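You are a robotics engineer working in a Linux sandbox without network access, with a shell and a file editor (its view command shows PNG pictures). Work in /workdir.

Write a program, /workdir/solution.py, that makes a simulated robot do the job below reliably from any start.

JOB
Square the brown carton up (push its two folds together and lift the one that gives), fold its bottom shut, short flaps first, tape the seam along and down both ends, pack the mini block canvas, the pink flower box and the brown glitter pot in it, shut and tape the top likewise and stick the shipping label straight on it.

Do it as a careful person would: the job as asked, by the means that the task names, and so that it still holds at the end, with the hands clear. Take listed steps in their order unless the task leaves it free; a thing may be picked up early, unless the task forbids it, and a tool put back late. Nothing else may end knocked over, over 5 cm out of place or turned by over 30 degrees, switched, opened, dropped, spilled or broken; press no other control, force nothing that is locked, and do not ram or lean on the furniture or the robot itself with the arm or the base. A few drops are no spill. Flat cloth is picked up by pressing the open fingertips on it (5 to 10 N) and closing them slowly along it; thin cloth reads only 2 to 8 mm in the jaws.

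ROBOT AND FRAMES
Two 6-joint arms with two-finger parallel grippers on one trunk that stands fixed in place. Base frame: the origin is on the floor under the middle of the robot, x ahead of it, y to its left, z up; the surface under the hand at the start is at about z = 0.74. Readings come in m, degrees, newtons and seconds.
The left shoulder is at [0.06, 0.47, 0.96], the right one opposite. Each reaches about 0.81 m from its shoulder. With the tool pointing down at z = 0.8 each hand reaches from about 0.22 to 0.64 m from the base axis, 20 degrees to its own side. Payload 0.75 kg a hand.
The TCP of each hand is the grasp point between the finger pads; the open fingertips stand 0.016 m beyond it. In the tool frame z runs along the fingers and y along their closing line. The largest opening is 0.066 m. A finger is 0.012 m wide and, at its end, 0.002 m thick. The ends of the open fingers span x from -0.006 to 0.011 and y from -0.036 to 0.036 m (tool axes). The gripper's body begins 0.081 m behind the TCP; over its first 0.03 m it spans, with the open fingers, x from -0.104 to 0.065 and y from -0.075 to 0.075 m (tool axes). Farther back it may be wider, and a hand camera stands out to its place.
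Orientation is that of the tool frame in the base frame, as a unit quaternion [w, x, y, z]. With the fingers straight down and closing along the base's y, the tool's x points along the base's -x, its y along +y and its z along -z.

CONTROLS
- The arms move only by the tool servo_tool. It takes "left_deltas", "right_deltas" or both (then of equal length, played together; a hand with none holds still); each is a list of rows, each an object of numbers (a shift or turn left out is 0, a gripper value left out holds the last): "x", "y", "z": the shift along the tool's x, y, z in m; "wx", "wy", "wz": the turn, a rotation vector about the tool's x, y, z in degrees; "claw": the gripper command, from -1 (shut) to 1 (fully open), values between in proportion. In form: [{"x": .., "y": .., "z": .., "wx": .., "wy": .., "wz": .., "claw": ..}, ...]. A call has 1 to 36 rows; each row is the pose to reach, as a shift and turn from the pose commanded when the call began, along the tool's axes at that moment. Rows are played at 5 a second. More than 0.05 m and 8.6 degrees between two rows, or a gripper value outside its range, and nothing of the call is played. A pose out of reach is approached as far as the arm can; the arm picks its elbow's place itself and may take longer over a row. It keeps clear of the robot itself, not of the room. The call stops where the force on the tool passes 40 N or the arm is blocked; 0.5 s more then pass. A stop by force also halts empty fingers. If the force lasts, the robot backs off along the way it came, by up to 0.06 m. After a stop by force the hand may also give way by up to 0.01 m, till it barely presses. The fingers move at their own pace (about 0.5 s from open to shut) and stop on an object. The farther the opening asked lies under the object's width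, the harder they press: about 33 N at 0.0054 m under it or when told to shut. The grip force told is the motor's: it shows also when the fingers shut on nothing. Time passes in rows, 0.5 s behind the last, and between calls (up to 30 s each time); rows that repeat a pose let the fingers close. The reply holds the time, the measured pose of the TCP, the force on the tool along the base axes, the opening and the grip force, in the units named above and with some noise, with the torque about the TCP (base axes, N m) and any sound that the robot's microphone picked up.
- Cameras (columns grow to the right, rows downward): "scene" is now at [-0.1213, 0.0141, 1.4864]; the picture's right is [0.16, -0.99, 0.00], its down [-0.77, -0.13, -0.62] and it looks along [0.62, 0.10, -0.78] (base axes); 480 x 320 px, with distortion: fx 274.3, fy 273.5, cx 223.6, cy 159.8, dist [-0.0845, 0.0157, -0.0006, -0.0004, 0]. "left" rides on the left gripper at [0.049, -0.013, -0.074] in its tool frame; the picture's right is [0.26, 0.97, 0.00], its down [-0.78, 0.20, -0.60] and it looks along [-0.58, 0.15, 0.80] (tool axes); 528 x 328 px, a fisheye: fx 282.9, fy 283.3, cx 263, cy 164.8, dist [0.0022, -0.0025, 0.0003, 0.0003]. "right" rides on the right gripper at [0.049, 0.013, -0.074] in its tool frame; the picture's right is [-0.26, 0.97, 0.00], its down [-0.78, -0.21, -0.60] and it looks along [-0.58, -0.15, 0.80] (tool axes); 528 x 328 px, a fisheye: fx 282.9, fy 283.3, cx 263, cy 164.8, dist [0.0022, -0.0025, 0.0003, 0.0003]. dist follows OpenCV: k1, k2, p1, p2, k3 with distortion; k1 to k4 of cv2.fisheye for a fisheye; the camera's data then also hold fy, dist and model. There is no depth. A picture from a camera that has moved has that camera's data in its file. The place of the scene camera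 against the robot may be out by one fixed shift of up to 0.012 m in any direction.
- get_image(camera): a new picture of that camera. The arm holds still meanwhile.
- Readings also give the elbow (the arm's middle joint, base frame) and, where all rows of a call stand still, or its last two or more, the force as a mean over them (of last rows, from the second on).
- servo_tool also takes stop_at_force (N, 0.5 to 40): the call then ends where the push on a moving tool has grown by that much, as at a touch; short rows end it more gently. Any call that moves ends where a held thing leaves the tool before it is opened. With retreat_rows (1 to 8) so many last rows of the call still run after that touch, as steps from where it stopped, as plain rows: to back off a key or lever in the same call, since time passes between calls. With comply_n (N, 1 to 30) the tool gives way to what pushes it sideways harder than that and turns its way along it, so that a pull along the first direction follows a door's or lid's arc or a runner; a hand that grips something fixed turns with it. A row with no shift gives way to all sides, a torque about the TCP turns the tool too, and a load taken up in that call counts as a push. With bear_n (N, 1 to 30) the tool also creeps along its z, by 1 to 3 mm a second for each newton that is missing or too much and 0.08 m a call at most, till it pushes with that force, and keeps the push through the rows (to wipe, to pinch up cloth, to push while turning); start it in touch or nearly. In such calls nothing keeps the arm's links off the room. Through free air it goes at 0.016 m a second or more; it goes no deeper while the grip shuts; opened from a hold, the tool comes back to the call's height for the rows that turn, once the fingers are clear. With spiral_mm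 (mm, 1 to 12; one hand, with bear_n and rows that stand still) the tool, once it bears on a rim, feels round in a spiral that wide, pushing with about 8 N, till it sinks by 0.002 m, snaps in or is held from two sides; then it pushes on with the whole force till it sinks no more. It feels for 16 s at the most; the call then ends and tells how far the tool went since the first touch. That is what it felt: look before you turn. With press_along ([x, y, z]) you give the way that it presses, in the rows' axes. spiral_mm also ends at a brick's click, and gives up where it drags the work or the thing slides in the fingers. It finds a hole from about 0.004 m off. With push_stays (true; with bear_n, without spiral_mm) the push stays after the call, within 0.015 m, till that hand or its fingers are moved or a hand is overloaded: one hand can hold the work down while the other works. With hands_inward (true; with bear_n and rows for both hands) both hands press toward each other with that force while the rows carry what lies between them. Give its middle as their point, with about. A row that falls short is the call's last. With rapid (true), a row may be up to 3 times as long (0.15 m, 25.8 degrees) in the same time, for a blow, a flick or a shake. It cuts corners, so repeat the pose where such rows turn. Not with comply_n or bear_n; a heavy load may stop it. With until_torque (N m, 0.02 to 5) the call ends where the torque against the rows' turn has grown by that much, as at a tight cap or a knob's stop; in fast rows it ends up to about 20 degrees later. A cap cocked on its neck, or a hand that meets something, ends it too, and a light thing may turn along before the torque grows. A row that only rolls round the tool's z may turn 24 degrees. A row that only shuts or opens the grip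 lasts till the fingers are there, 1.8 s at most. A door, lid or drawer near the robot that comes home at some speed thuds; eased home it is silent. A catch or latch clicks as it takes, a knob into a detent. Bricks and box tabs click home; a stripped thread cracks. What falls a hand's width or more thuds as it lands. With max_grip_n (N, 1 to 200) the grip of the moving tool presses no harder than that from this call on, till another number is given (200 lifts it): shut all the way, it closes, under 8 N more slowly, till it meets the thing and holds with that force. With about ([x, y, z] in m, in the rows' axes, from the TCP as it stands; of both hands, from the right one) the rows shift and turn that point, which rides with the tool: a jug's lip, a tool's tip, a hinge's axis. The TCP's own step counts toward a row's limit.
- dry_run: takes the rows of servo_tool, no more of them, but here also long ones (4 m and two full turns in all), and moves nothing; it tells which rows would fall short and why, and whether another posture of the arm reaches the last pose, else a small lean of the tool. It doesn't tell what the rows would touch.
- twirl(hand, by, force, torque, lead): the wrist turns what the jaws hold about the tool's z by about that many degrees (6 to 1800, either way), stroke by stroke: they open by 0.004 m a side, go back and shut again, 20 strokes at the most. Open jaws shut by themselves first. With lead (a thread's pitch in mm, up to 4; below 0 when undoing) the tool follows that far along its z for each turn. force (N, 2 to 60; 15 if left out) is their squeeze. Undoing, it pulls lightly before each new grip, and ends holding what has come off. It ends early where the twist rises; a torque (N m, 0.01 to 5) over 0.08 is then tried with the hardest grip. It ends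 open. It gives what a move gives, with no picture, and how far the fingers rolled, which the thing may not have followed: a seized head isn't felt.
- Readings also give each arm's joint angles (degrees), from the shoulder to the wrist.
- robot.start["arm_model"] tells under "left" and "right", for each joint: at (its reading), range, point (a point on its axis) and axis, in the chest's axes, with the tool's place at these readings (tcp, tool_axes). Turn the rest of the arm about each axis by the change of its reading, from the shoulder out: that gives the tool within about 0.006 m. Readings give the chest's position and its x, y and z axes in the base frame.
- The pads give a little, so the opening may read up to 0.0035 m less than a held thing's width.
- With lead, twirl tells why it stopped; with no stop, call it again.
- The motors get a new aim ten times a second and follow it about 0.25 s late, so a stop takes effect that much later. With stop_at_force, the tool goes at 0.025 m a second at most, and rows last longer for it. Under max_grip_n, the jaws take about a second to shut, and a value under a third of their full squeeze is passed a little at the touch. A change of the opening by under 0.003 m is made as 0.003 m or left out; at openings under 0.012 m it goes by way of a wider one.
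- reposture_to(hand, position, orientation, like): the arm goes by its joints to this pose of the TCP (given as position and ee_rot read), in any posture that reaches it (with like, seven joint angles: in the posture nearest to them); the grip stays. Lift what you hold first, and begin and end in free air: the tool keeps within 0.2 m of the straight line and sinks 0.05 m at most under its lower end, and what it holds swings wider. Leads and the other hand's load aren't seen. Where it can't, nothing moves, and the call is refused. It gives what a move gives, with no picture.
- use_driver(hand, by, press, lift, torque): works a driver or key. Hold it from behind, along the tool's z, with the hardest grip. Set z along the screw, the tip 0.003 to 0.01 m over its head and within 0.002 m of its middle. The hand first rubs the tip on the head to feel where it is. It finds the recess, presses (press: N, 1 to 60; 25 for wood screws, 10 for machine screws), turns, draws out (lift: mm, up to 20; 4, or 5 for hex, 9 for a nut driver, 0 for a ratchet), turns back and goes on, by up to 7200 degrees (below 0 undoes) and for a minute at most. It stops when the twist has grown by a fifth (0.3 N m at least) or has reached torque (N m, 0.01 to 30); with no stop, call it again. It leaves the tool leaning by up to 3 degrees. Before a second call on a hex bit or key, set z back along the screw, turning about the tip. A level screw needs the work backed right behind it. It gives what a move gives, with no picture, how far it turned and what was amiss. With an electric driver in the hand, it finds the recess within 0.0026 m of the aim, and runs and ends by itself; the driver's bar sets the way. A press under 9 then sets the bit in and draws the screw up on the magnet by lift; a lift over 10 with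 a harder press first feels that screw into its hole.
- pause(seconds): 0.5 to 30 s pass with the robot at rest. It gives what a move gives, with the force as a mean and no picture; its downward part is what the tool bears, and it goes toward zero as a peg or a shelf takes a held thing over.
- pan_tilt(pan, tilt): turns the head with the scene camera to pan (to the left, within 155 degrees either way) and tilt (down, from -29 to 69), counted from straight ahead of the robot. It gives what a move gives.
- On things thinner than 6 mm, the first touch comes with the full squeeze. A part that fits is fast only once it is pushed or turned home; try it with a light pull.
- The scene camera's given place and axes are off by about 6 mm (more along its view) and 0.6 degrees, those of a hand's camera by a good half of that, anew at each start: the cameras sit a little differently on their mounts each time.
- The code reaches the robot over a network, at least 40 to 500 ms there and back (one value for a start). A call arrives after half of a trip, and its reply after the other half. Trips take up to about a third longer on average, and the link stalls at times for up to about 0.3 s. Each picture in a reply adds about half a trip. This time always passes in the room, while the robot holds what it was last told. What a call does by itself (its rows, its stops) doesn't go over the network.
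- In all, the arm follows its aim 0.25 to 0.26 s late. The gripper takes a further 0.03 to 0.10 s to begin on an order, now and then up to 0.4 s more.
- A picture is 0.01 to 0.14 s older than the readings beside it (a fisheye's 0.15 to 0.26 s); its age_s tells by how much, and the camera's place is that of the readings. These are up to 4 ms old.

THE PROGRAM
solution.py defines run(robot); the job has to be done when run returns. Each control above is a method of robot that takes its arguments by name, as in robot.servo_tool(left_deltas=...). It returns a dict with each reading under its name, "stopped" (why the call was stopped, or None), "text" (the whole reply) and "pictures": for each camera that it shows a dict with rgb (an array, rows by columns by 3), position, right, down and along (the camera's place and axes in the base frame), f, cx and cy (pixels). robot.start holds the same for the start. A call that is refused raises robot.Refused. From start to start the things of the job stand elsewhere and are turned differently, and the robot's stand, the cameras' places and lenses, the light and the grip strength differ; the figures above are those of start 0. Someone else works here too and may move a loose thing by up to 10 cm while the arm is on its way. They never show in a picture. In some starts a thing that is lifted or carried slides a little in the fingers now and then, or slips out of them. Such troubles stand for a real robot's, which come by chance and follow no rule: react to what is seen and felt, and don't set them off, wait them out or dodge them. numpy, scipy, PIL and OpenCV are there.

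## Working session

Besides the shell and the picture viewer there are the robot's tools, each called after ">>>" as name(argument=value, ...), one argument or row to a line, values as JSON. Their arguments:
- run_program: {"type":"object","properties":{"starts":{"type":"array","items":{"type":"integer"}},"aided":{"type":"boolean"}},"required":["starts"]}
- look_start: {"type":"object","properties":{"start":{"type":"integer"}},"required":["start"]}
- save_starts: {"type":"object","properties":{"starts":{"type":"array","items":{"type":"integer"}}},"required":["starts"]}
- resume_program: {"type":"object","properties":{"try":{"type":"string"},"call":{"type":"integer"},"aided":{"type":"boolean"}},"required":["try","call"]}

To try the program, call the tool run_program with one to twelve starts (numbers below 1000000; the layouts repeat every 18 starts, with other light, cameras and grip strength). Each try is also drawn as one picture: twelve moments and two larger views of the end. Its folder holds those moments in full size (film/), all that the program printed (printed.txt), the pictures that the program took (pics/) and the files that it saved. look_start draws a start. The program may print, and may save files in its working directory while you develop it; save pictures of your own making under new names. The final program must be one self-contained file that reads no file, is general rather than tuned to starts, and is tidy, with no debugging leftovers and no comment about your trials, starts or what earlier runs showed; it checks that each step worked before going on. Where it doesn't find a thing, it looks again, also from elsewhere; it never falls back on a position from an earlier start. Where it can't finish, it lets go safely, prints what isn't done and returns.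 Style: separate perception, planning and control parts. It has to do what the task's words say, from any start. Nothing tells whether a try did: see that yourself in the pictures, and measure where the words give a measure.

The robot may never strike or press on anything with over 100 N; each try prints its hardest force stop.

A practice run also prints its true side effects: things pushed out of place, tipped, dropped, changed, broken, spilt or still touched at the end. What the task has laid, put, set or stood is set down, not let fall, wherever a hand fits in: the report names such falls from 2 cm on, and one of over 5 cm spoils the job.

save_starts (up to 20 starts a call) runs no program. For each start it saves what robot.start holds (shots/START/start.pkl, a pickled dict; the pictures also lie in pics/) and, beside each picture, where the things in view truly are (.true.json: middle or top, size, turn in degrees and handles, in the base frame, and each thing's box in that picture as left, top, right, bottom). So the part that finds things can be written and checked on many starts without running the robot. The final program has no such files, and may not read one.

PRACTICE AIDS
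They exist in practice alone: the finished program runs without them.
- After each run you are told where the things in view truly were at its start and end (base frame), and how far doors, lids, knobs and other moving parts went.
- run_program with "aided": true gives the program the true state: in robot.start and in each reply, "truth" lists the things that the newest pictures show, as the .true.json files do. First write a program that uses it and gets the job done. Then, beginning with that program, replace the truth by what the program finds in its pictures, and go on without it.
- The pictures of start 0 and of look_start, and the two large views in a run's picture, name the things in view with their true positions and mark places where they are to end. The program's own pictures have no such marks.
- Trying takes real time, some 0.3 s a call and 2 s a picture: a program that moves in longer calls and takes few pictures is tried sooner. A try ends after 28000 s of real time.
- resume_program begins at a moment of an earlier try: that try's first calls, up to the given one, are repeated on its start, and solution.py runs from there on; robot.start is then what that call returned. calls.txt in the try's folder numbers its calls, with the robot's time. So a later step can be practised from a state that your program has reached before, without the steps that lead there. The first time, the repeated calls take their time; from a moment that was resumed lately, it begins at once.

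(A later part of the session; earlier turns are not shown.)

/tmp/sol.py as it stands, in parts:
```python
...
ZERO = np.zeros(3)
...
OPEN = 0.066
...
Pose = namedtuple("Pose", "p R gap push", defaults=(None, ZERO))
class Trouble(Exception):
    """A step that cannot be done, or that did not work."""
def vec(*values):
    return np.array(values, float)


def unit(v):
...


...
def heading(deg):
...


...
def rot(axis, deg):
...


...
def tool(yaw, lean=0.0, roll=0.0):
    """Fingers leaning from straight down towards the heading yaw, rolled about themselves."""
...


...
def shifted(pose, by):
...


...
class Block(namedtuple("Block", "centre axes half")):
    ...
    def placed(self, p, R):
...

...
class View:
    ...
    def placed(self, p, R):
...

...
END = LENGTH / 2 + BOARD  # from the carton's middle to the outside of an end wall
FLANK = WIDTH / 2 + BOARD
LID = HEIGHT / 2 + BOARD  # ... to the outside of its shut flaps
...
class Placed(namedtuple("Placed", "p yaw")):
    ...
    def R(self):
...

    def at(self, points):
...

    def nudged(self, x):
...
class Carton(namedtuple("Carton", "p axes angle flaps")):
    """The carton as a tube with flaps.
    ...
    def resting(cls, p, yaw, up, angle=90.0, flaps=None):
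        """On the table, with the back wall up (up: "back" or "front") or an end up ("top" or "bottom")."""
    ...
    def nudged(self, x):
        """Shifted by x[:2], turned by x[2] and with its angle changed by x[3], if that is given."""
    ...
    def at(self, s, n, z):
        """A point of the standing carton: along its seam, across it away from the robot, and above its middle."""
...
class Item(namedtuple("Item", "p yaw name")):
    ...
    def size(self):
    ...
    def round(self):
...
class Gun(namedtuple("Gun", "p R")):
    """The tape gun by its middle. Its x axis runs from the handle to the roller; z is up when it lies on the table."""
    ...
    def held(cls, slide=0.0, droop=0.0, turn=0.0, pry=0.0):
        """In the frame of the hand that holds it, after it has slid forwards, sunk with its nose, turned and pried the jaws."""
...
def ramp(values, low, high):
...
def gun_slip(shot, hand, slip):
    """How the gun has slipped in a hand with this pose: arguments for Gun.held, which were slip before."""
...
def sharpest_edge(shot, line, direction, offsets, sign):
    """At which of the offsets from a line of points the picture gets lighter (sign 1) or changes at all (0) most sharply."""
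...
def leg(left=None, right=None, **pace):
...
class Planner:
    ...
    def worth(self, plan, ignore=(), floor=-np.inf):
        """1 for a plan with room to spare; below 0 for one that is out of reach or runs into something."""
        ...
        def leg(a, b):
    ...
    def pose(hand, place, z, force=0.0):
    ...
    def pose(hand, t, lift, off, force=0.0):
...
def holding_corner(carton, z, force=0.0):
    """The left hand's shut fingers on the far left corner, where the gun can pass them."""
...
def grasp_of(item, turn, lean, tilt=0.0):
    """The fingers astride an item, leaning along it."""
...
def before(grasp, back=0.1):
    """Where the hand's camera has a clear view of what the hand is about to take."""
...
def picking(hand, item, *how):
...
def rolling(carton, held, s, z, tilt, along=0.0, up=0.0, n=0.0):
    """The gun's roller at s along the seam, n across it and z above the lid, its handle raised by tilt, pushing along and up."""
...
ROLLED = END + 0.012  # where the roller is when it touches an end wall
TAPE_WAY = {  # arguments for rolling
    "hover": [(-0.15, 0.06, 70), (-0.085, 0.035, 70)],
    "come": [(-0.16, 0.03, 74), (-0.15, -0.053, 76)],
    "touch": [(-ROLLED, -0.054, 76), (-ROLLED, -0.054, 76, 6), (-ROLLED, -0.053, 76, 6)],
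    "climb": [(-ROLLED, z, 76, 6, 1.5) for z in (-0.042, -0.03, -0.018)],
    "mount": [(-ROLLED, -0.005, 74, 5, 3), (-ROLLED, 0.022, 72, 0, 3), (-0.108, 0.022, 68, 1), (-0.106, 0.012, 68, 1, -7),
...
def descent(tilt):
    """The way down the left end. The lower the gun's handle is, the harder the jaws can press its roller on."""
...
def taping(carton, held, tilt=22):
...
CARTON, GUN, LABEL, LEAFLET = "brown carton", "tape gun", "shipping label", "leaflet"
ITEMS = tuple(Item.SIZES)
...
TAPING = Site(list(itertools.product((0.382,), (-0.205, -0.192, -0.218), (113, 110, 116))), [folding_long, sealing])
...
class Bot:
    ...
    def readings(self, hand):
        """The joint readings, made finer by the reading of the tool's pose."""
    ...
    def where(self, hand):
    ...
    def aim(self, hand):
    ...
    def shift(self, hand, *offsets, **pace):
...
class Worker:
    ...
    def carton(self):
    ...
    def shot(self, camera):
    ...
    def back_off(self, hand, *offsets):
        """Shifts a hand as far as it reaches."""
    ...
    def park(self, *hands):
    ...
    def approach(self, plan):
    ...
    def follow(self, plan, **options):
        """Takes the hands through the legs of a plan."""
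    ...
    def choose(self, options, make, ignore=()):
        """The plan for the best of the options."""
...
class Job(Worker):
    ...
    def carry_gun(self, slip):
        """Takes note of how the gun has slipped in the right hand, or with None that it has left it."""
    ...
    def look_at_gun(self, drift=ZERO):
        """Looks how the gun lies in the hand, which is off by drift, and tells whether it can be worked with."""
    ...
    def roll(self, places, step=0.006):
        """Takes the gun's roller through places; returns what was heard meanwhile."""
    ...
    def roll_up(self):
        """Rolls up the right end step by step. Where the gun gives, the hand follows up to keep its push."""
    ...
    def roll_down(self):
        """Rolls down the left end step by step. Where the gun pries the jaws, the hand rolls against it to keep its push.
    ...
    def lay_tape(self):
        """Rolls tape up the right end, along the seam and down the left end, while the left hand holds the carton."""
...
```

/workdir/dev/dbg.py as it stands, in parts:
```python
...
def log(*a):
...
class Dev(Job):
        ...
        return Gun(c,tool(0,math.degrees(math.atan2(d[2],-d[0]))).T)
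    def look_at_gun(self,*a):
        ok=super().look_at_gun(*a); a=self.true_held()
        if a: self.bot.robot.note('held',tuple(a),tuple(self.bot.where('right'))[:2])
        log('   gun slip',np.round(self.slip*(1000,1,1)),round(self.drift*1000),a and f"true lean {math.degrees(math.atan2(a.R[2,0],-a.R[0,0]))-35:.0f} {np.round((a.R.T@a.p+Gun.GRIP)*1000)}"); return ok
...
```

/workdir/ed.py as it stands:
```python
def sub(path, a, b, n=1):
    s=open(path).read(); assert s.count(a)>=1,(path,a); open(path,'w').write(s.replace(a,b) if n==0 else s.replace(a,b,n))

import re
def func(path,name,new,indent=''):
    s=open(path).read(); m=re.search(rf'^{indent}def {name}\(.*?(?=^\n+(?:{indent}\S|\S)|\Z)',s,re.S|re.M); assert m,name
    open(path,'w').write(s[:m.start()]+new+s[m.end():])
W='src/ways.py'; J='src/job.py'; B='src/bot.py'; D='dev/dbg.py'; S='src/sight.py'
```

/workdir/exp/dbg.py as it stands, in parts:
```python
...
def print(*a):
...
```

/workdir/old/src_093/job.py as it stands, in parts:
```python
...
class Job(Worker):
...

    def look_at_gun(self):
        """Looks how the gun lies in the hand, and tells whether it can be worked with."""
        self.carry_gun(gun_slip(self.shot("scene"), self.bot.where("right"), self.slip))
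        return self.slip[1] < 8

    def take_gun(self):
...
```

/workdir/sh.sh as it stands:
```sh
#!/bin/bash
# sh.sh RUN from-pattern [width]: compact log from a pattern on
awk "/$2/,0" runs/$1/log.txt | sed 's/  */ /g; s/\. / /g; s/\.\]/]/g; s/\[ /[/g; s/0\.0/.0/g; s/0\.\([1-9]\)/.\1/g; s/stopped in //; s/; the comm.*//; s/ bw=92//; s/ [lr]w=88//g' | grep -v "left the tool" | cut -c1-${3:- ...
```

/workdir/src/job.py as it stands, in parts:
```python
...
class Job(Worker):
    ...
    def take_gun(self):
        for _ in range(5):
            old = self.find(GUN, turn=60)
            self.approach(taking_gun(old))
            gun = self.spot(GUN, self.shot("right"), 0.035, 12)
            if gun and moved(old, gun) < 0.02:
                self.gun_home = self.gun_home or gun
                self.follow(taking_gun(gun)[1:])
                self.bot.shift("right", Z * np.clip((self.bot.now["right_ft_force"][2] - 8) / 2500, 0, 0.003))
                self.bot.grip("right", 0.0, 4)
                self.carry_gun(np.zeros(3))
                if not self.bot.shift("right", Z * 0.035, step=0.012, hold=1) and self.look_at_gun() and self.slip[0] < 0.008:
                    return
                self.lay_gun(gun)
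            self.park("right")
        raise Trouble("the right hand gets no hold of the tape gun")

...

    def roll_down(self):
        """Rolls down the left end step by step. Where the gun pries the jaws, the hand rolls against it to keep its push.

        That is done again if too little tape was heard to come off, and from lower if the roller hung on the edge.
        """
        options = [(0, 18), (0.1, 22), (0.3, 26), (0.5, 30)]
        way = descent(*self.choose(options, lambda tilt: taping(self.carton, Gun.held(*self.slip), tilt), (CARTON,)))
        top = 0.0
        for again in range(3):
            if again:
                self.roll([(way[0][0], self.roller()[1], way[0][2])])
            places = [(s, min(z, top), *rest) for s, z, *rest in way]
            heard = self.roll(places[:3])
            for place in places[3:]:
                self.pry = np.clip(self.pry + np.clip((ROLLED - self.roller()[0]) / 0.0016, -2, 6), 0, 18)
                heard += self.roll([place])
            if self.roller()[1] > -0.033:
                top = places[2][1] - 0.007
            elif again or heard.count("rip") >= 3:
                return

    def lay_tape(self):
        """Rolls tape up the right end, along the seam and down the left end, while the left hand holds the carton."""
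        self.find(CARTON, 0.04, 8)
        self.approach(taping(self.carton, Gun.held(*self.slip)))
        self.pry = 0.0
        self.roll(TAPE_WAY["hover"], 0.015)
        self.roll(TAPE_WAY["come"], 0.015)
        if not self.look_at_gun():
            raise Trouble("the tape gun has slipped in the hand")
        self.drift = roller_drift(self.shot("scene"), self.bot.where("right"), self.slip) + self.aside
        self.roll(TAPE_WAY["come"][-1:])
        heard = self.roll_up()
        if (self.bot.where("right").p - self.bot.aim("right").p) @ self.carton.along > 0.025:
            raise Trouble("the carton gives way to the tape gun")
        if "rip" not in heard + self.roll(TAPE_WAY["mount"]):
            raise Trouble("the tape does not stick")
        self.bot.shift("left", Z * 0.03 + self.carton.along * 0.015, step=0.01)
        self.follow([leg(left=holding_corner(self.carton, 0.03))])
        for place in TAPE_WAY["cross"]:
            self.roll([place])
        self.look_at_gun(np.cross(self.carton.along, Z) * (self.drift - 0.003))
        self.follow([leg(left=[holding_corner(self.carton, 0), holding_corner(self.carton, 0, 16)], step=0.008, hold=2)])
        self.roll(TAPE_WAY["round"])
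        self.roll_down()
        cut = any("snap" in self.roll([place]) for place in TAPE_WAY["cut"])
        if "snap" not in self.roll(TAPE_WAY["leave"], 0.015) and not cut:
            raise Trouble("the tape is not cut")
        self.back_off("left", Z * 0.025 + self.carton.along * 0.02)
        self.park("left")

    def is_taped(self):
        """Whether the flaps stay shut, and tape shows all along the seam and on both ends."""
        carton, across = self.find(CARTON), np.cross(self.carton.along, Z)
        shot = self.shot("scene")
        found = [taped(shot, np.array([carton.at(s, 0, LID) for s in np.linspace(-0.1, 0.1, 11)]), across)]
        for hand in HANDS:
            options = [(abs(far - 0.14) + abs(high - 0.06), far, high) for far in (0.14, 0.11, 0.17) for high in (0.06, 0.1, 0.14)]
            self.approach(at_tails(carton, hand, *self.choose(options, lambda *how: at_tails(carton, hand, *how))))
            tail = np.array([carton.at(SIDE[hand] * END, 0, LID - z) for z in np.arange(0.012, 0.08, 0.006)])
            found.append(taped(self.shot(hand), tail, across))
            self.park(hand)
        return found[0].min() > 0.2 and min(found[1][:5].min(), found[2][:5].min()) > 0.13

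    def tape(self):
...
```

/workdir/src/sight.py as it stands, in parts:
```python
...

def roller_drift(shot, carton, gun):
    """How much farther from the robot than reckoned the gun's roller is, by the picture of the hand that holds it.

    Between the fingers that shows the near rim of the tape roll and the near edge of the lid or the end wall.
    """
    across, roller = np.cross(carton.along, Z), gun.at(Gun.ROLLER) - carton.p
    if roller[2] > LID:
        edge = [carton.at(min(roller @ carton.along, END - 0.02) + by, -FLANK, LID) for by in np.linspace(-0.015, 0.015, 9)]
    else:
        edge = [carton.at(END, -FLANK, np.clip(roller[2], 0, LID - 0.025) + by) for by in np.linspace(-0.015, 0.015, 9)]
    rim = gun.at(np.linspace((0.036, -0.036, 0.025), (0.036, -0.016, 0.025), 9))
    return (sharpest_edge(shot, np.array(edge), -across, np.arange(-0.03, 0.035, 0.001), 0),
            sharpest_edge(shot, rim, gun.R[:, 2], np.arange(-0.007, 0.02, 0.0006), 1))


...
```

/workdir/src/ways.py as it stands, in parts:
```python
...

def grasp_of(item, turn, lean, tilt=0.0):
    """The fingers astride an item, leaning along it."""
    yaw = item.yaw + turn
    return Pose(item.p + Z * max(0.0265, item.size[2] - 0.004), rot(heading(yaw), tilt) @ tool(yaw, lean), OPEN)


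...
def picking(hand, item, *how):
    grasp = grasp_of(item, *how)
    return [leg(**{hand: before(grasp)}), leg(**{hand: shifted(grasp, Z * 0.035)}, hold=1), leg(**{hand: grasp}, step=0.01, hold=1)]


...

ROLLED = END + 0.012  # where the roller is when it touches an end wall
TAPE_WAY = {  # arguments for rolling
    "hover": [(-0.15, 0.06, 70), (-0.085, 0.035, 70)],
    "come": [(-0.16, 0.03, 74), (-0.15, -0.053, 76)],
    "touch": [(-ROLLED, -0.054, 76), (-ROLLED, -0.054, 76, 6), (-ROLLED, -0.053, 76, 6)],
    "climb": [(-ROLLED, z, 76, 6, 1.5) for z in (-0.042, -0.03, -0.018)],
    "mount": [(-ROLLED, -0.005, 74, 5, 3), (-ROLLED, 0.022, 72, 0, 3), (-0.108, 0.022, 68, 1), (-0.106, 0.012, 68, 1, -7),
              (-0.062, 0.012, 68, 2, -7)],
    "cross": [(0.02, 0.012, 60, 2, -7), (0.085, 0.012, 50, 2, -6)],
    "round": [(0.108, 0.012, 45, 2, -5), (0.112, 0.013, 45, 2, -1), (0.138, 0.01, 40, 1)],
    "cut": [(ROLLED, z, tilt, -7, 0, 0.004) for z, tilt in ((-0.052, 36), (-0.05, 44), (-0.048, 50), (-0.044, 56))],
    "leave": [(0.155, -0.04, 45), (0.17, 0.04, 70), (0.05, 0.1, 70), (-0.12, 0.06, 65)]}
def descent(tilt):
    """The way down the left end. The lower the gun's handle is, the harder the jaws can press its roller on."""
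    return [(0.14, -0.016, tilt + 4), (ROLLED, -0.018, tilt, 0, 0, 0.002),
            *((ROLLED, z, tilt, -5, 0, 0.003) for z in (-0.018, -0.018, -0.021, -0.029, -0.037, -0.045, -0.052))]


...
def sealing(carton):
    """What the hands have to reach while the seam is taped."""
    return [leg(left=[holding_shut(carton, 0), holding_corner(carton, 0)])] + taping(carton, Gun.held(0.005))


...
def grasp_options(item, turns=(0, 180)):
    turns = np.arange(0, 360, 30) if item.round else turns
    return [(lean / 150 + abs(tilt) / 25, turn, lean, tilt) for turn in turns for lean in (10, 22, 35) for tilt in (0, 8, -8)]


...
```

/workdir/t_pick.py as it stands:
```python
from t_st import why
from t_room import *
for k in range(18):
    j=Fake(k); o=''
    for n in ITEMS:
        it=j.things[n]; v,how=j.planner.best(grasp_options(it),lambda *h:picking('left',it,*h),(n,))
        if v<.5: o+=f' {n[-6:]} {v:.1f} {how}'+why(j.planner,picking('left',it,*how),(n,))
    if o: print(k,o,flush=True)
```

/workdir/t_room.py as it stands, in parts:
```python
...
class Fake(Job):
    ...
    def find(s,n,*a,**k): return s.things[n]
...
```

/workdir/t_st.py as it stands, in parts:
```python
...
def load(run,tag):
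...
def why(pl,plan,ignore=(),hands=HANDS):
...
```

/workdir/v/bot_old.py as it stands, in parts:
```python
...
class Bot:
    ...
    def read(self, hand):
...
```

```bash
cd /workdir && cat > t_g5.py <<'E'
import re,glob,numpy as np
def nums(s): return [float(x) for x in re.findall(r'-?\d*\.?\d+',s)]
for f in sorted(glob.glob('runs/1[01]?_start*/log.txt')):
    if f<'runs/105': continue
    L=open(f).read().splitlines(); out=[]
    for i,l in enumerate(L):
        if 'pe gun*' in l and 'MISS' not in l:
            h=nums(l.split('gun*')[1]); s=nums([x for x in L[:i] if 'pe gun ' in x][-1].split('pe gun')[1])
            g=[]
            for x in L[i+1:]:
                if 'pe gun' in x: break
                if 'gun slip' in x: g.append(nums(x))
            if len(g)>2 and all(len(a)>6 for a in g[:3]): out.append(f"h-s{(h[0]-s[0])*1e3:3.0f} est{[int(a[0]) for a in g[:3]]} T{[int(a[5]) for a in g[:3]]}".replace(', ',' '))
    if out: print(f[5:-8].replace('_start','/'),' | '.join(out[:3]))
E
python3 t_g5.py
```

```text
105/0 h-s  2 est[-1 3 -1] T[-4 3 5] | h-s  3 est[-4 -2 -5] T[-4 3 4]
105/2 h-s  1 est[2 5 6] T[1 -3 -2] | h-s  0 est[1 5 8] T[1 -3 -1]
105/3 h-s  5 est[-3 3 4] T[3 -5 -3] | h-s  5 est[-3 2 2] T[2 -5 -3]
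106/4 h-s  5 est[-6 -4 -10] T[-5 6 10] | h-s  5 est[-3 -4 -7] T[-6 6 9] | h-s  6 est[-3 -4 -7] T[-5 5 9]
106/5 h-s  6 est[-4 -3 0] T[-2 3 1]
106/6 h-s  3 est[-3 0 -2] T[-6 1 2] | h-s  1 est[1 4 3] T[-5 1 3]
106/7 h-s  4 est[-4 -3 0] T[2 -2 0] | h-s  5 est[-3 -1 2] T[1 -2 0]
106/9 h-s  1 est[-2 -1 0] T[1 -3 -1] | h-s  2 est[-2 0 -7] T[0 -2 0]
107/10 h-s  4 est[-2 3 2] T[7 1 0] | h-s  4 est[0 4 4] T[8 1 2]
107/12 h-s  4 est[-3 -1 -4] T[-7 -3 -3] | h-s  4 est[-3 0 1] T[-6 -1 -1] | h-s  4 est[-2 0 1] T[-6 -1 -1]
107/14 h-s  1 est[0 1 0] T[-4 -1 0] | h-s  1 est[0 1 4] T[-4 -1 1]
107/5 h-s  5 est[-4 -3 -6] T[-8 -2 -1] | h-s  5 est[-4 -4 -5] T[-7 -3 -2]
108/11 h-s 13 est[-9 -6 -3] T[-17 -6 -4] | h-s 14 est[-11 -7 -3] T[-19 -8 -6] | h-s 13 est[-8 -5 -6] T[-15 -5 -4]
108/12 h-s  3 est[0 2 -2] T[-4 1 2] | h-s  4 est[0 2 1] T[-5 1 2]
108/15 h-s  0 est[-2 -1 -1] T[-1 0 1]
108/16 h-s -5 est[7 12 14] T[13 3 5] | h-s -6 est[8 12 10] T[13 3 5]
108/4 h-s  5 est[-3 -3 -6] T[-3 -1 1] | h-s  6 est[-6 -6 -7] T[-4 -4 -1]
109/1 h-s  7 est[-5 -1 -4] T[-7 -3 -4] | h-s  6 est[-5 -3 -1] T[-8 -4 -4]
109/11 h-s 11 est[-8 -4 -5] T[-15 -4 -2] | h-s 14 est[-11 -6 -6] T[-18 -8 -6]
109/12 h-s  5 est[-5 -3 -6] T[-9 -4 -3]
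109/15 h-s -2 est[1 0 -2] T[1 1 2] | h-s -1 est[2 4 6] T[2 2 4]
109/17 h-s -2 est[4 6 5] T[8 5 6] | h-s -2 est[3 12 11] T[7 12 15] | h-s -3 est[2 5 6] T[7 3 5]
109/8 h-s -8 est[8 9 11] T[15 5 5] | h-s -8 est[8 9 13] T[14 6 7] | h-s -8 est[7 9 15] T[15 5 7]
110/12 h-s  4 est[-4 -1 -4] T[-9 -2 -1] | h-s  4 est[-3 -1 -3] T[-7 -1 1] | h-s  4 est[-2 0 0] T[-6 0 1]
110/13 h-s  6 est[-4 2 1] T[-9 -1 3] | h-s  6 est[-2 3 3] T[-7 1 6]
110/17 h-s -3 est[-1 4 5] T[7 8 10] | h-s -3 est[4 7 6] T[9 5 8]
110/8 h-s -8 est[7 10 16] T[14 7 7] | h-s -8 est[6 8 21] T[13 3 4]
```

```bash
cd /workdir && cp -r src old/src110
cat > e.py <<'E'
from ed import *
func(S,'roller_drift','''def off_seam(shot, carton, gun):
    """How far beyond the seam the gun's roller is, by the picture of the hand that holds it.

    Between the fingers that shows the near rim of the tape roll, and the near edge of the lid or of the left end.
    """
    across, roller = np.cross(carton.along, Z), gun.at(Gun.ROLLER) - carton.p
    if roller[2] > LID:
        edge = [carton.at(min(roller @ carton.along, END - 0.02) + by, -FLANK, LID) for by in np.linspace(-0.015, 0.015, 9)]
    else:
        edge = [carton.at(END, -FLANK, LID - z) for z in np.linspace(0.003, 0.022, 9)]
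    rim = gun.at(np.linspace((0.036, -0.036, 0.025), (0.036, -0.016, 0.025), 9))
    return (roller @ across + sharpest_edge(shot, np.array(edge), -across, np.arange(-0.03, 0.035, 0.001), 0)
            - 1.6 * sharpest_edge(shot, rim, gun.R[:, 2], np.arange(-0.007, 0.02, 0.0006), 1))
''','')
sub(W,'''    "come": [(-0.16, 0.03, 74), (-0.15, -0.053, 76)],
    "touch": [(-ROLLED, -0.054, 76), (-ROLLED, -0.054, 76, 6), (-ROLLED, -0.053, 76, 6)],
    "climb": [(-ROLLED, z, 76, 6, 1.5) for z in (-0.042, -0.03, -0.018)],
    "mount": [(-ROLLED, -0.005, 74, 5, 3), (-ROLLED, 0.022, 72, 0, 3), (-0.108, 0.022, 68, 1), (-0.106, 0.012, 68, 1, -7),
              (-0.062, 0.012, 68, 2, -7)],''','''    "come": [(-0.16, 0.03, 74), (-0.15, -0.053, 76, 0, 0, -0.003)],
    "touch": [(-ROLLED, z, 76, force, 0, -0.003) for z, force in ((-0.054, 0), (-0.054, 6), (-0.053, 6))],
    "climb": [(-ROLLED, z, 76, 6, 1.5, -0.003) for z in (-0.042, -0.03, -0.018)],
    "mount": [(-ROLLED, -0.005, 74, 5, 3, -0.003), (-ROLLED, 0.022, 72, 0, 3), (-0.108, 0.022, 68, 1, 0, 0.003),
              (-0.106, 0.012, 68, 1, -7, 0.004), (-0.062, 0.012, 68, 2, -7, 0.004)],''')
sub(W,'''(ROLLED, z, tilt, -7, 0, 0.004) for z''','''(ROLLED, z, tilt, -7, 0, 0.005) for z''')
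sub(W,'''    return [(0.14, -0.016, tilt + 4), (ROLLED, -0.018, tilt, 0, 0, 0.002),
            *((ROLLED, z, tilt, -5, 0, 0.003) for''','''    return [(0.14, -0.016, tilt + 4, 0, 0, 0.003), (ROLLED, -0.018, tilt, 0, 0, 0.003),
            *((ROLLED, z, tilt, -5, 0, 0.004) for''')
func(W,'taping','''def taping(carton, slip, tilt=22):
    """The gun's whole way, with the jaws pried as far as they may be by the time that it cuts."""
    *coming, cut, leave = TAPE_WAY.values()
    ways = [(way, 0) for way in coming + [descent(tilt)]] + [(cut[:2], MOST_PRY), (leave, 0)]
    return [leg(right=[rolling(carton, Gun.held(*slip, pry), *place) for place in way]) for way, pry in ways]
''','')
sub(W,'''ROLLED = END + 0.012  # where the roller is when it touches an end wall
''','''ROLLED = END + 0.012  # where the roller is when it touches an end wall
MOST_PRY = 18
''')
sub(W,'taping(carton, Gun.held(0.005))','taping(carton, ZERO)')
sub(J,'''                self.gun_home = self.gun_home or gun
''','''                self.gun_home = self.gun_home or gun
                gun = gun.nudged(gun.R[:, 0] * ((old.p - gun.p) @ gun.R[:, 0] / 2 + 0.003))
''')
func(J,'look_at_gun','''    def look_at_gun(self):
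        """Looks how the gun lies in the hand, and tells whether it can be worked with."""
        self.carry_gun(gun_slip(self.shot("scene"), self.bot.where("right"), self.slip))
        return self.slip[1] < 8
''','    ')
func(J,'roller','''    def gun_at(self, pose):
        return Gun.held(*self.slip, self.pry).placed(pose.p, pose.R)

    def roller(self):
        """How far along the seam and above the lid the gun's roller is, going by the arm's readings."""
        p = self.gun_at(self.bot.where("right")).at(Gun.ROLLER) - self.carton.at(0, 0, LID)
        return p @ self.carton.along, p[2]

    def steer(self):
        """Looks how far across the seam the roller is from where it is aimed, to allow for that from now on."""
        aimed = (self.gun_at(self.bot.aim("right")).at(Gun.ROLLER) - self.carton.p) @ np.cross(self.carton.along, Z)
        seen = off_seam(self.shot("right"), self.carton, self.gun_at(self.bot.where("right")))
        self.drift += np.clip(seen - aimed - self.drift, -0.012, 0.012)
''','    ')
func(J,'roll_down','''    def roll_down(self):
        """Rolls down the left end step by step. Where the gun pries the jaws, the hand rolls against it to keep its push.

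        That is done again until tape is heard to come off all the way, and from lower if the roller hung on the edge.
        """
        options = [(0, 18), (0.1, 22), (0.3, 26), (0.5, 30)]
        way = descent(*self.choose(options, lambda tilt: taping(self.carton, self.slip, tilt), (CARTON,)))
        top = 0.0
        for again in range(4):
            if again:
                self.roll([(way[0][0], self.roller()[1], *way[0][2:])])
            places = [(s, min(z, top), *rest) for s, z, *rest in way]
            self.roll(places[:3])
            heard = ""
            for place in places[3:]:
                self.pry = np.clip(self.pry + np.clip((ROLLED - self.roller()[0]) / 0.0016, -2, 6), 0, MOST_PRY)
                heard += self.roll([place])
            if self.roller()[1] > -0.033:
                top = places[2][1] - 0.007
            elif again and "rip" in heard:
                return
            self.steer()
''','    ')
func(J,'lay_tape','''    def lay_tape(self):
        """Rolls tape up the right end, along the seam and down the left end, while the left hand holds the carton."""
        self.find(CARTON, 0.04, 8)
        self.approach(taping(self.carton, self.slip))
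        self.pry = self.drift = 0.0
        self.roll(TAPE_WAY["hover"], 0.015)
        if not self.look_at_gun():
            raise Trouble("the tape gun has slipped in the hand")
        self.steer()
        self.roll(TAPE_WAY["come"], 0.015)
        heard = self.roll_up()
        if (self.bot.where("right").p - self.bot.aim("right").p) @ self.carton.along > 0.025:
            raise Trouble("the carton gives way to the tape gun")
        if "rip" not in heard + self.roll(TAPE_WAY["mount"]):
            raise Trouble("the tape does not stick")
        self.bot.shift("left", Z * 0.03 + self.carton.along * 0.015, step=0.01)
        self.follow([leg(left=holding_corner(self.carton, 0.03))])
        for place in TAPE_WAY["cross"]:
            self.steer()
            self.roll([place])
        self.look_at_gun()
        self.follow([leg(left=[holding_corner(self.carton, 0), holding_corner(self.carton, 0, 16)], step=0.008, hold=2)])
        self.steer()
        self.roll(TAPE_WAY["round"])
        self.roll_down()
        self.cut_tape()
        self.back_off("left", Z * 0.025 + self.carton.along * 0.02)
        self.park("left")

    def cut_tape(self):
        """Raises the gun's handle until its blade is heard to cut, and takes the gun away."""
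        with contextlib.suppress(Trouble):
            for place in TAPE_WAY["cut"]:
                if "snap" in self.roll([place]):
                    break
        self.pry = 0.0
        self.roll(TAPE_WAY["leave"], 0.015)
''','    ')
E
python3 e.py; grep -n "aside" src/*.py; ./sh.sh 110_start8 "== tape" 110 | grep -B6 "TROUBLE n=342"; cat t_st.py; cat t_room.py | head -30
```

```text
src/job.py:162:    def aside(self):
src/job.py:481:        aside = np.clip(self.gun_home.p[1] + 0.5, 0, 0.08) if self.carton.up == "bottom" else 0.0
src/job.py:482:        place = self.gun_home.nudged((0, -aside, 0))
src/job.py:630:        plan = stowing(self.find(CARTON), self.things[name], self.aside)
src/ways.py:256:def stowing(carton, item, aside=0.0):
src/ways.py:267:        return Pose(carton.at(-0.004, 0.0875 * R[:, 2] @ across + sway * np.sign(tilt) + aside, z), R)
 roll [.126 -.037 30 -5 0 .003] -> [124 -5 -41] [-0 18 -2] g30p18 
 roll [.126 -.045 30 -5 0 .003] -> [124 -7 -48] [-1 13 -3] g34p18 
 roll [.126 -.052 30 -5 0 .003] -> [124 -7 -54] [-1 18 -2] g34p18 
 TP box [407 -186 876] yaw111.2 up[0 0] roller [131 -15 -56] tilt30 |d|95 
 roll [.14 -.054 34 ] -> [141 -7 -50] [3 32 -4] g34p18 
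 !! call 341 STOP short
TROUBLE n=342 t=698 a hand was stopped (a row fell short)
import pickle,os,sys
os.system('cd /workdir; cat src/base.py src/things.py src/sight.py src/route.py src/ways.py src/bot.py src/job.py > /tmp/sol.py'); sys.path.insert(0,'/tmp')
from sol import *
import sol as S
np.set_printoptions(precision=3,suppress=True,linewidth=200)
def load(run,tag):
    d=pickle.load(open(f'/workdir/runs/{run}/state_{tag}.pkl','rb'))
    W={n:getattr(S,v[1])(*v[2]) for n,v in d['vars']['things'].items()}
    pl=Planner({h:Arm(h,e) for h,e in d['arms'].items()})
    for n,t in W.items():
        if n in d['obst']: pl.things[n]=t.blocks()
    return W,pl
def why(pl,plan,ignore=(),hands=HANDS):
    o=''
    for h,P in joined(plan).items():
        if h not in hands: continue
        t=pl.track(h,P); J=np.array(t.joints); a=pl.arms[h]
        m=np.minimum(J-a.offset-a.LOW,a.HIGH-J+a.offset); i,k=np.unravel_index(m.argmin(),m.shape)
        c={n:[pl.clearance(h,[q],P[0].gap or .02,[m for m in pl.things if m!=n]) for q in J] for n in pl.things if n not in ignore}; n=min(c,key=lambda n:min(c[n]))
        o+=f' | {h[0]} m{t.margin:.0f} j{k}={J[i,k]:.0f}@{i/len(J):.2f} c{min(c[n])*1000:.0f} {n[-6:]}@{np.argmin(c[n])/len(J):.2f}'
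    return o
import tt,time,sys
from t_mask import *
GUNS={0:(.53,-.47,0),2:(.535,-.43,2),3:(.42,-.56,9),4:(.514,-.611,10),5:(.45,-.487,15),6:(.472,-.401,4),7:(.476,-.485,6),8:(.477,-.476,7),9:(.468,-.511,8)}
class Fake(Job):
    def __init__(s,k):
        s.planner=Planner({h:Arm(h) for h in HANDS}); s.things={}; T=tt.truths(k); t=T['brown carton']; s.o=''
        s.note(CARTON,Flat(at_height(np.array(t['centre'])+.08*heading(t['yaw']),TABLE),t['yaw']+180))
        g=T.get('red tape gun'); g=(*g['centre'][:2],g['yaw']) if g else GUNS.get(k,(.48,t['centre'][1]-.41,8)); s.note(GUN,Gun.lying(vec(*g[:2],0),g[2]))
        for n in ITEMS: s.note(n,Item(at_height(T[n]['centre'],TABLE),T[n]['yaw']+90,n))
        l=T.get('shipping label'); 
        if l: s.note(LABEL,Label(vec(*l['centre']),l['yaw']+90))
    def find(s,n,*a,**k): return s.things[n]
    def move_item(s,h,n,places):
        v,(g,*how)=moving(s.planner,h,s.things[n],places); s.note(n,g); s.o+=f' {n[-3:]}>{g.p[0]*100:.0f},{g.p[1]*100:.0f}'+(f'({v:.1f})' if v<.5 else '')
    def drag_carton(s,g):
        v=max(s.planner.worth(dragging(s.carton,g,12,{"left":a,"right":a-.23}),(CARTON,"table")) for a in (.13,.155)); s.note(CARTON,g); s.o+=f' D{g.p[0]*100:.0f},{g.p[1]*100:.0f},{g.yaw}'+(f'({v:.1f})' if v<.5 else '')
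for k in map(int,sys.argv[1:]) if __name__=="__main__" else ():
    j=Fake(k); t0=time.time()
    try: j.make_room()
    except Trouble as e: j.o+=str(e)
    v,a=j.planner.best([(abs(sp)*3+i/10,sp,SQUARING_GOAL+by) for sp in (0,.02,-.02,.035,-.035) for i,by in enumerate((ZERO,Y*.015,-X*.015))],lambda *h:squaring(j.carton,*h),('table',CARTON))
    print(k,j.o,f'sq{v:.1f} {time.time()-t0:.0f}s',flush=True)
```

```bash
cd /workdir && cat > e.py <<'E'
from ed import *
func(W,'taping','''def taping(carton, slip, tilt=26):
    """The gun's whole way. It goes down the left end twice, the second time with the jaws pried."""
    *coming, cut, leave = TAPE_WAY.values()
    ways = [(way, 0) for way in coming] + [(descent(tilt), 0), (descent(tilt), MOST_PRY), (cut, 0), (leave, 0)]
    return [leg(right=[rolling(carton, Gun.held(*slip, pry), *place) for place in way]) for way, pry in ways]
''','')
E
python3 e.py; cat > t_x.py <<'E'
from t_st import *
for run in ('110_start8','110_start12','110_start17','109_start1','109_start11','108_start4','108_start16'):
    W,pl=load(run,'tape'); c=W[CARTON]; o=f'{run} {c.p[:2]} {c.yaw:.0f} '
    o+=' '.join(f'{pl.worth(taping(c,ZERO,t),(CARTON,)):.1f}' for t in (18,22,26,30))+' | '
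    for up in ('bottom','top'):
        for x,y,yaw in TAPING.places[:9:2]:
            g=Carton.resting(vec(x,y,0),yaw,up,90,c.flaps); o+=f' {pl.worth(taping(g,ZERO,22),(CARTON,)):.1f}'
        o+=' |'
    print(o,why(pl,taping(Carton.resting(vec(.382,-.205,0),113,'bottom',90,c.flaps),ZERO,22),(CARTON,)),flush=True)
print(TAPING.places[:9:2])
E
python3 t_x.py
```

```text
110_start8 [ 0.405 -0.189] 113 0.6 0.8 1.0 1.0 |  0.8 0.2 0.2 0.5 -0.9 | 0.8 0.4 0.1 1.0 -7.3 |  | r m10 j4=-94@0.47 c90 atform@0.53
110_start12 [ 0.401 -0.193] 110 -8.3 -5.0 0.2 1.0 |  1.0 0.6 -4.5 0.8 0.1 | 0.9 1.0 -0.0 1.0 -0.3 |  | r m12 j4=-94@0.46 c90 atform@0.53
110_start17 [ 0.4   -0.193] 110 -6.3 -0.5 0.7 0.9 |  0.8 0.3 -3.8 0.6 -0.3 | 1.0 1.0 0.1 1.0 -1.9 |  | r m10 j4=-94@0.46 c90 atform@0.53
109_start1 [ 0.402 -0.186] 109 -14.1 -11.3 -8.2 -5.8 |  0.9 0.7 -4.6 1.0 0.3 | 0.6 1.0 -0.3 1.0 -0.1 |  | r m11 j4=-95@0.46 c90 atform@0.53
109_start11 [ 0.384 -0.198] 115 1.0 1.0 1.0 1.0 |  1.0 1.0 -6.0 1.0 1.0 | 0.7 1.0 -1.0 0.8 0.2 |  | r m12 j4=-95@0.46 c90 atform@0.53
108_start4 [ 0.384 -0.198] 116 0.7 0.7 0.7 0.7 |  0.6 0.6 -4.9 0.7 0.2 | 0.7 1.0 -0.1 1.0 0.8 |  | r m8 j4=-95@0.46 c90 atform@0.53
108_start16 [ 0.397 -0.185] 110 -8.7 -5.9 -0.8 0.6 |  0.8 0.2 -0.4 0.5 -0.7 | 1.0 0.3 0.1 0.8 -5.9 |  | r m10 j4=-94@0.47 c90 atform@0.53
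[(0.382, -0.205, 113), (0.382, -0.205, 116), (0.382, -0.192, 110), (0.382, -0.218, 113), (0.382, -0.218, 116)]
```

```bash
cd /workdir && cat > e.py <<'E'
from ed import *
sub(J,'options = [(0, 18), (0.1, 22), (0.3, 26), (0.5, 30)]','options = [(0, 18), (0.1, 22), (0.3, 26), (0.5, 30), (0.8, 34)]')
sub(J,'''        return found[0].min() > 0.2 and min(found[1][:5].min(), found[2][:5].min()) > 0.13
''','''        length = 7 if self.failures < 2 else 5
        return found[0].min() > 0.2 and all(tail[:2].min() > 0.35 and tail[:length].min() > 0.13 for tail in found[1:])
''')
E
python3 e.py; cat src/route.py; cat > t_x.py <<'E'
from t_st import why
from t_room import *
j=Fake(17); n=ITEMS[0]; it=j.things[n]; print(it,j.things[LABEL],[j.things[m].p for m in ITEMS[1:]], j.things[LABEL].R.T@(it.p-j.things[LABEL].p))
R=[]
for turn in (0,180):
  for lean in (-10,0,10,22,35,45):
    for tilt in (-16,-8,0,8,16):
        R.append((j.planner.worth(picking('left',it,turn,lean,tilt),(n,)),turn,lean,tilt))
for v,*how in sorted(R)[::-1][:6]: print(round(v,2),how,why(j.planner,picking('left',it,*how),(n,)))
E
python3 t_x.py
```

```text
# ======================================================================================
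# Planning: reach, clearance and routes
# ======================================================================================

PALM = np.vstack([Block.spanning(low, high).points(0.026) for low, high in (
    ((-0.023, -0.075, -0.10), (0.023, 0.075, -0.075)),  # rail
    ((0.038, -0.025, -0.095), (0.063, 0.025, -0.072)),  # camera
    ((-0.12, -0.026, -0.14), (-0.065, 0.026, -0.095)),  # bracket
    ((-0.04, -0.026, -0.2), (0.02, 0.026, -0.125)))])  # body
FINGER = np.array([(0.0065, 0.001, 0.015), (-0.003, 0.001, 0.015), (0.002, 0.008, 0.0), (0.002, 0.014, -0.018),
                   (0.014, 0.004, -0.018), (-0.015, 0.004, -0.018), (0, 0.023, -0.04), (0.03, 0.01, -0.055),
                   (-0.031, 0.01, -0.058), (0, 0.038, -0.057)])
HOME = {"left": Pose(vec(0.30, 0.30, 1.0), tool(-25, 20)), "right": Pose(vec(0.32, -0.50, 1.02), tool(0, 20))}

# The joint angles along a way, how far they stay inside their ranges (degrees) and how far the arm stays off things (m).
Track = namedtuple("Track", "joints margin clearance")

# A plan is a list of legs: for each hand that moves its poses, which the hands pass in step; and how fast.
Leg = namedtuple("Leg", "ways pace")


def leg(left=None, right=None, **pace):
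    return Leg({hand: way if isinstance(way, list) else [way] for hand, way in zip(HANDS, (left, right)) if way}, pace)


def both(way_of, **pace):
    return leg(way_of("left"), way_of("right"), **pace)


def joined(plan):
    ways = {hand: [pose for part in plan for pose in part.ways.get(hand, [])] for hand in HANDS}
    return {hand: poses for hand, poses in ways.items() if poses}


def looking(hand, eye, target, roll=0.0):
    """The pose in which the hand's camera is at eye and has the target just beyond the fingertips."""
    d = unit(target - eye)
    sight = unit(vec(-0.42, 0.14 * SIDE[hand], 0.9))
    R = tool(bearing(d), math.degrees(math.acos(-d[2])), roll) @ rot(np.cross(sight, Z), math.degrees(math.acos(sight[2])))
    return tip_at(eye, R, (0.049, -0.013 * SIDE[hand], -0.074), OPEN)


def joint_line(start, end, count=41):
    """A line between two postures on which the forearm rolls only while the wrist is bent."""
    t = np.linspace(0, 1, count)
    line = start + (end - start) * t[:, None]
    if np.abs(line[:, 4]).max() < 20 and abs(end[3] - start[3]) > 10:
        line[:, 4] += np.copysign(25, line[count // 2, 4]) * np.sin(np.pi * t)
    rolled = np.cumsum(np.clip(np.abs(line[:, 4]) - 6, 0.01, 20) * (t > 0))
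    lag = (rolled / rolled[-1] - t) * (end[3] - start[3])
    line[:, 3] += lag
    line[:, 5] = np.clip(line[:, 5] - lag, -172, 172)
    line[[0, -1]] = start, end
    return line


class Planner:
    """Knows what stands where, and judges ways for the hands by their reach and their clearance."""

    def __init__(self, arms):
        self.arms = arms
        self.load = {hand: np.zeros((0, 3)) for hand in HANDS}
        self.things = {"table": [Block.spanning((0, -2, 0), (2, 2, TABLE))],
                       "platform": [Block.spanning((-1, -2, 0), (0.2, 2, 0.83))]}

    def blocks(self, ignore=()):
        return [block for name, blocks in self.things.items() if name not in ignore for block in blocks]

    def room(self, points, ignore=()):
        return min(block.distance(points).min() for block in self.blocks(ignore))

    def body(self, hand, q, gap):
        """Points of the hand, its load and the arm, and how thick they are there."""
        p, R, joints, _ = self.arms[hand].chain(q)
        finger = FINGER + Y * gap / 2
        points = p + np.vstack([PALM, finger, finger * (1, -1, 1), self.load[hand]]) @ R.T
        links = np.vstack([np.linspace(joints[3], joints[2], 8), np.linspace(joints[2], joints[1], 8)[1:5]])
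        return np.vstack([points, links]), np.r_[np.zeros(len(points)), np.full(len(links), 0.035)]

    def clearance(self, hand, line, gaps, ignore=(), other=None):
        """How near the arm comes to things, and to the other arm if its body is given, along a line of postures."""
        bodies = [self.body(hand, q, gap) for q, gap in zip(line, np.broadcast_to(gaps, len(line)))]
        points, thick = np.vstack([b[0] for b in bodies]), np.concatenate([b[1] for b in bodies])
        least = min((block.distance(points) - thick).min() for block in self.blocks(ignore))
        if other is not None:
            least = min(least, (cdist(points, other[0]) - thick[:, None] - other[1]).min() - 0.012)
        return least

    def track(self, hand, poses, now=None, ignore=None):
        """The better posture for passing through the poses; things are minded, but for the ignored, if any are named."""
        arm, tracks = self.arms[hand], []
        gap, places, gaps = OPEN, [], []
        for a, b in zip(poses[:1] + poses, poses):
            gap, n = gap if b.gap is None else b.gap, pieces(a, b, 0.02, 5)
            places += [between(a, b, (k + 1) / n) for k in range(n)]
            gaps += [gap] * n
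        first = arm.ik(*places[0])
        for q in (first, arm.flipped(first)):
            line, margin = [], 1e3
            for place in places:
                last, q = q, arm.ik(*place, q)
                margin = min(margin, arm.margin(q), 45 - np.abs(q - last).max())
                line.append(q)
            tracks.append(Track(line, margin, 1.0))
        best = max(tracks, key=lambda t: min(t.margin, 12) - 0.03 * abs(t.joints[0][3])
                   - (0 if now is None else 0.01 * np.abs(t.joints[0] - now).max()))
        if ignore is None or best.margin < 0:
            return best
        return best._replace(clearance=self.clearance(hand, best.joints, gaps, ignore))

    def worth(self, plan, ignore=(), floor=-np.inf):
        """1 for a plan with room to spare; below 0 for one that is out of reach or runs into something."""
        value = 1.0
        for hand, poses in joined(plan).items():
            track = self.track(hand, poses, ignore=ignore)
            value = min(value, (track.margin - 2) / 10, (track.margin - 2) / 3, track.clearance / 0.012)
            if value <= floor:
                break
        return value

    def best(self, options, make, ignore=()):
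        """Of the options (cost, arguments for make), the one whose plan is worth most: its worth and its arguments."""
        chosen, top = None, -np.inf
        for cost, *arguments in sorted(options, key=lambda option: option[0]):
            if 1 - cost <= top + 0.05:
                break
            value = self.worth(make(*arguments), ignore, top + cost)
            if value - cost > top:
                chosen, top = (value, arguments), value - cost
        return chosen

    def route(self, hand, start, end, gap, other):
        """Postures to pass on the way between two others, so as to keep off things and off the other arm."""
        arm = self.arms[hand]

        def beside(q):
            p, R = arm.fk(q)
            near = [arm.ik(p + by, R, q) for by in (Z * 0.07, Z * 0.04 - R[:, 2] * 0.08, Z * 0.15, Z * 0.12 - R[:, 2] * 0.12)]
            return [[]] + [[v] for v in near if arm.margin(v) > 3 and np.abs(v - q).max() < 70]

        def leg(a, b):
            key = a.tobytes() + b.tobytes()
            if key not in known:
                known[key] = self.clearance(hand, joint_line(a, b, 21), gap, other=other)
            return known[key]

        known, chosen, top = {}, None, -np.inf
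        home = arm.ik(*HOME[hand][:2])
        high = arm.ik(HOME[hand].p + Z * 0.12, HOME[hand].R)
        wanted = min(0.025, self.clearance(hand, [start, end], gap, other=other) - 0.002)
        for middle, first, last in itertools.product(([], [home], [high]), beside(start), beside(end)):
            stops = [start] + first + middle + last + [end]
            least = np.inf
            for a, b in zip(stops, stops[1:]):
                least = min(least, leg(a, b))
                if least <= top:
                    break
            if least > top:
                chosen, top = stops[1:], least
            if top >= wanted:
                break
        return chosen
Item(p=array([0.448, 0.184, 0.74 ]), yaw=254.0, name='mini block canvas') Label(p=array([0.545, 0.175, 0.815]), yaw=0.0) [array([0.35, 0.2 , 0.74]), array([0.315, 0.11 , 0.74 ])] [-0.097  0.009 -0.075]
0.18 [180, 45, -16]  | l m12 j1=58@0.00 c2  label@0.62
0.16 [180, 0, -16]  | l m35 j1=35@0.86 c2  label@0.71
0.15 [180, 10, -16]  | l m33 j1=37@0.86 c2 table@0.86
0.14 [180, 35, -16]  | l m22 j1=48@0.88 c2 table@0.88
0.14 [0, -10, 16]  | l m33 j1=37@0.86 c2  label@0.57
0.12 [180, 22, -16]  | l m28 j5=147@0.86 c1 table@0.86
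```

```bash
cd /workdir && cat > e.py <<'E'
from ed import *
func(W,'grasp_of','''def grasp_of(item, turn, lean, tilt=0.0):
    """The fingers astride an item, leaning along it and tilted across it."""
    yaw, z = item.yaw + turn, max(0.0265, item.size[2] - 0.004) + 0.003 * ramp(abs(tilt), 8, 16)
    return Pose(item.p + Z * z, rot(heading(yaw), tilt) @ tool(yaw, lean), OPEN)
''','')
sub(W,'''    return [leg(**{hand: before(grasp)}), leg(**{hand: shifted(grasp, Z * 0.035)}, hold=1), leg(**{hand: grasp}, step=0.01, hold=1)]
''','''    above = shifted(grasp, unit(Z - grasp.R[:, 1] * grasp.R[2, 1]) * 0.035)
    return [leg(**{hand: before(grasp)}), leg(**{hand: above}, hold=1), leg(**{hand: grasp}, step=0.01, hold=1)]
''')
sub(W,'''    return [(lean / 150 + abs(tilt) / 25, turn, lean, tilt) for turn in turns for lean in (10, 22, 35) for tilt in (0, 8, -8)]
''','''    tilts = {0: 0.0, 8: 0.3, -8: 0.3, 16: 0.45, -16: 0.45}
    return [(lean / 150 + cost, turn, lean, tilt) for turn in turns for lean in (10, 22, 35) for tilt, cost in tilts.items()]
''')
E
python3 e.py; python3 t_x.py; python3 t_pick.py; ./sh.sh 110_start17 "== pack_canvas" 150 | head -24
```

```text
Item(p=array([0.448, 0.184, 0.74 ]), yaw=254.0, name='mini block canvas') Label(p=array([0.545, 0.175, 0.815]), yaw=0.0) [array([0.35, 0.2 , 0.74]), array([0.315, 0.11 , 0.74 ])] [-0.097  0.009 -0.075]
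0.35 [180, 10, -16]  | l m33 j1=37@0.86 c4 er box@0.86
0.32 [180, 22, -16]  | l m28 j5=147@0.86 c4 er box@0.86
0.32 [0, 10, 16]  | l m37 j1=33@0.86 c4  label@0.86
0.31 [180, 0, -16]  | l m36 j1=34@0.86 c4  label@0.86
0.3 [0, -10, 16]  | l m33 j1=37@0.86 c4  label@0.86
0.3 [180, 35, -16]  | l m22 j1=48@0.88 c4  label@0.88
17  canvas 0.3 [180, 10, -16] | l m33 j1=37@0.86 c4 er box@0.86
== pack_canvas t=728 n=399
 see n=400 carton [.384 -.182] 97 s.88 err[-7 1 2] -0 tilt0 bBf=90 bw=91 lw=89 rBf=93 rw=89
 see n=401 er box [.344 .199] -5 s.65 err[-6 -1 0] -1
 see n=402 er pot [.31 .109] 0 s.79 err[-5 -1 0] 0
 see n=403 canvas [.443 .183] 76 s.54 err[-5 -1 0] 2
 see n=405 canvas* [.442 .185] 74 s.65 err[-6 1 0] -0
 !! call 407 STOP row 5 (left hand): the force on the tool passed its limit at 47 N (the readings are from after the 
TROUBLE n=407 t=737 a hand was stopped (row 5 (left hand): the force on the tool passed its limit at 47 N (the readings are from after the stop)
 recovered n=408
 see n=409 carton [.384 -.182] 97 s.87 err[-7 1 2] -0 tilt0 bBf=90 bw=91 lw=89 rBf=93 rw=89
 inside {'teal': 0, 'pink': 1, 'orange': 4}
 see n=413 carton [.384 -.182] 97 s.87 err[-7 1 2] -0 tilt0 bBf=90 bw=91 rBf=93 rw=89
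 see n=414 er box [.344 .199] -5 s.65 err[-6 -1 0] -1
 see n=415 er pot [.31 .109] 0 s.79 err[-5 -1 0] 0
 see n=416 canvas [.443 .183] 79 s.54 err[-5 -1 0] 5
 see n=418 canvas* [.443 .185] 74 s.64 err[-5 1 0] 0
 !! call 420 STOP row 4 (left hand): the force on the tool passed its limit at 55 N (the readings are from after the 
TROUBLE n=420 t=759 a hand was stopped (row 4 (left hand): the force on the tool passed its limit at 55 N (the readings are from after the stop)
 recovered n=421
 see n=422 carton [.384 -.182] 97 s.88 err[-7 1 2] -0 tilt0 bBf=90 bw=91 rBf=93 rw=89
 inside {'teal': 0, 'pink': 0, 'orange': 3}
 see n=426 carton [.384 -.182] 97 s.87 err[-7 1 2] -0 tilt0 bBf=90 bw=91 rBf=93 rw=89
 see n=427 er box [.344 .199] -6 s.66 err[-6 -1 0] -2
 see n=428 er pot [.31 .109] 0 s.79 err[-5 -1 0] 0
```

```bash
cd /workdir && cat > e.py <<'E'
from ed import *
func(W,'grasp_of','''def grasp_of(item, turn, lean, tilt=0.0):
    """The fingers astride an item, leaning along it and tilted across it about their tips."""
    yaw, z = item.yaw + turn, max(0.0265, item.size[2] - 0.004) + 0.003 * ramp(abs(tilt), 8, 16)
    tilting = rot(heading(yaw), tilt)
    return Pose(item.p + Z * (z - 0.013) + tilting @ Z * 0.013, tilting @ tool(yaw, lean), OPEN)
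''','')
E
python3 e.py; python3 t_x.py; grep -h inside runs/110_start1[23]/log.txt
```

```text
Item(p=array([0.448, 0.184, 0.74 ]), yaw=254.0, name='mini block canvas') Label(p=array([0.545, 0.175, 0.815]), yaw=0.0) [array([0.35, 0.2 , 0.74]), array([0.315, 0.11 , 0.74 ])] [-0.097  0.009 -0.075]
0.33 [0, 22, 16]  | l m36 j1=34@0.86 c4 table@0.86
0.23 [0, 10, 16]  | l m37 j1=33@0.86 c3 er box@0.86
0.17 [0, 0, 16]  | l m36 j1=34@0.86 c2 er box@0.86
0.15 [180, -10, -16]  | l m37 j1=33@0.86 c2 er box@0.86
0.11 [0, -10, 16]  | l m33 j1=37@0.86 c1 er box@0.86
0.1 [180, 0, -16]  | l m36 j1=34@0.86 c1 er box@0.86
   inside {'teal': 31, 'pink': 2, 'orange': 7}
   inside {'teal': 35, 'pink': 46, 'orange': 11}
   inside {'teal': 33, 'pink': 24, 'orange': 37}
   inside {'teal': 33, 'pink': 3, 'orange': 6}
   inside {'teal': 36, 'pink': 55, 'orange': 11}
   inside {'teal': 36, 'pink': 27, 'orange': 38}
```

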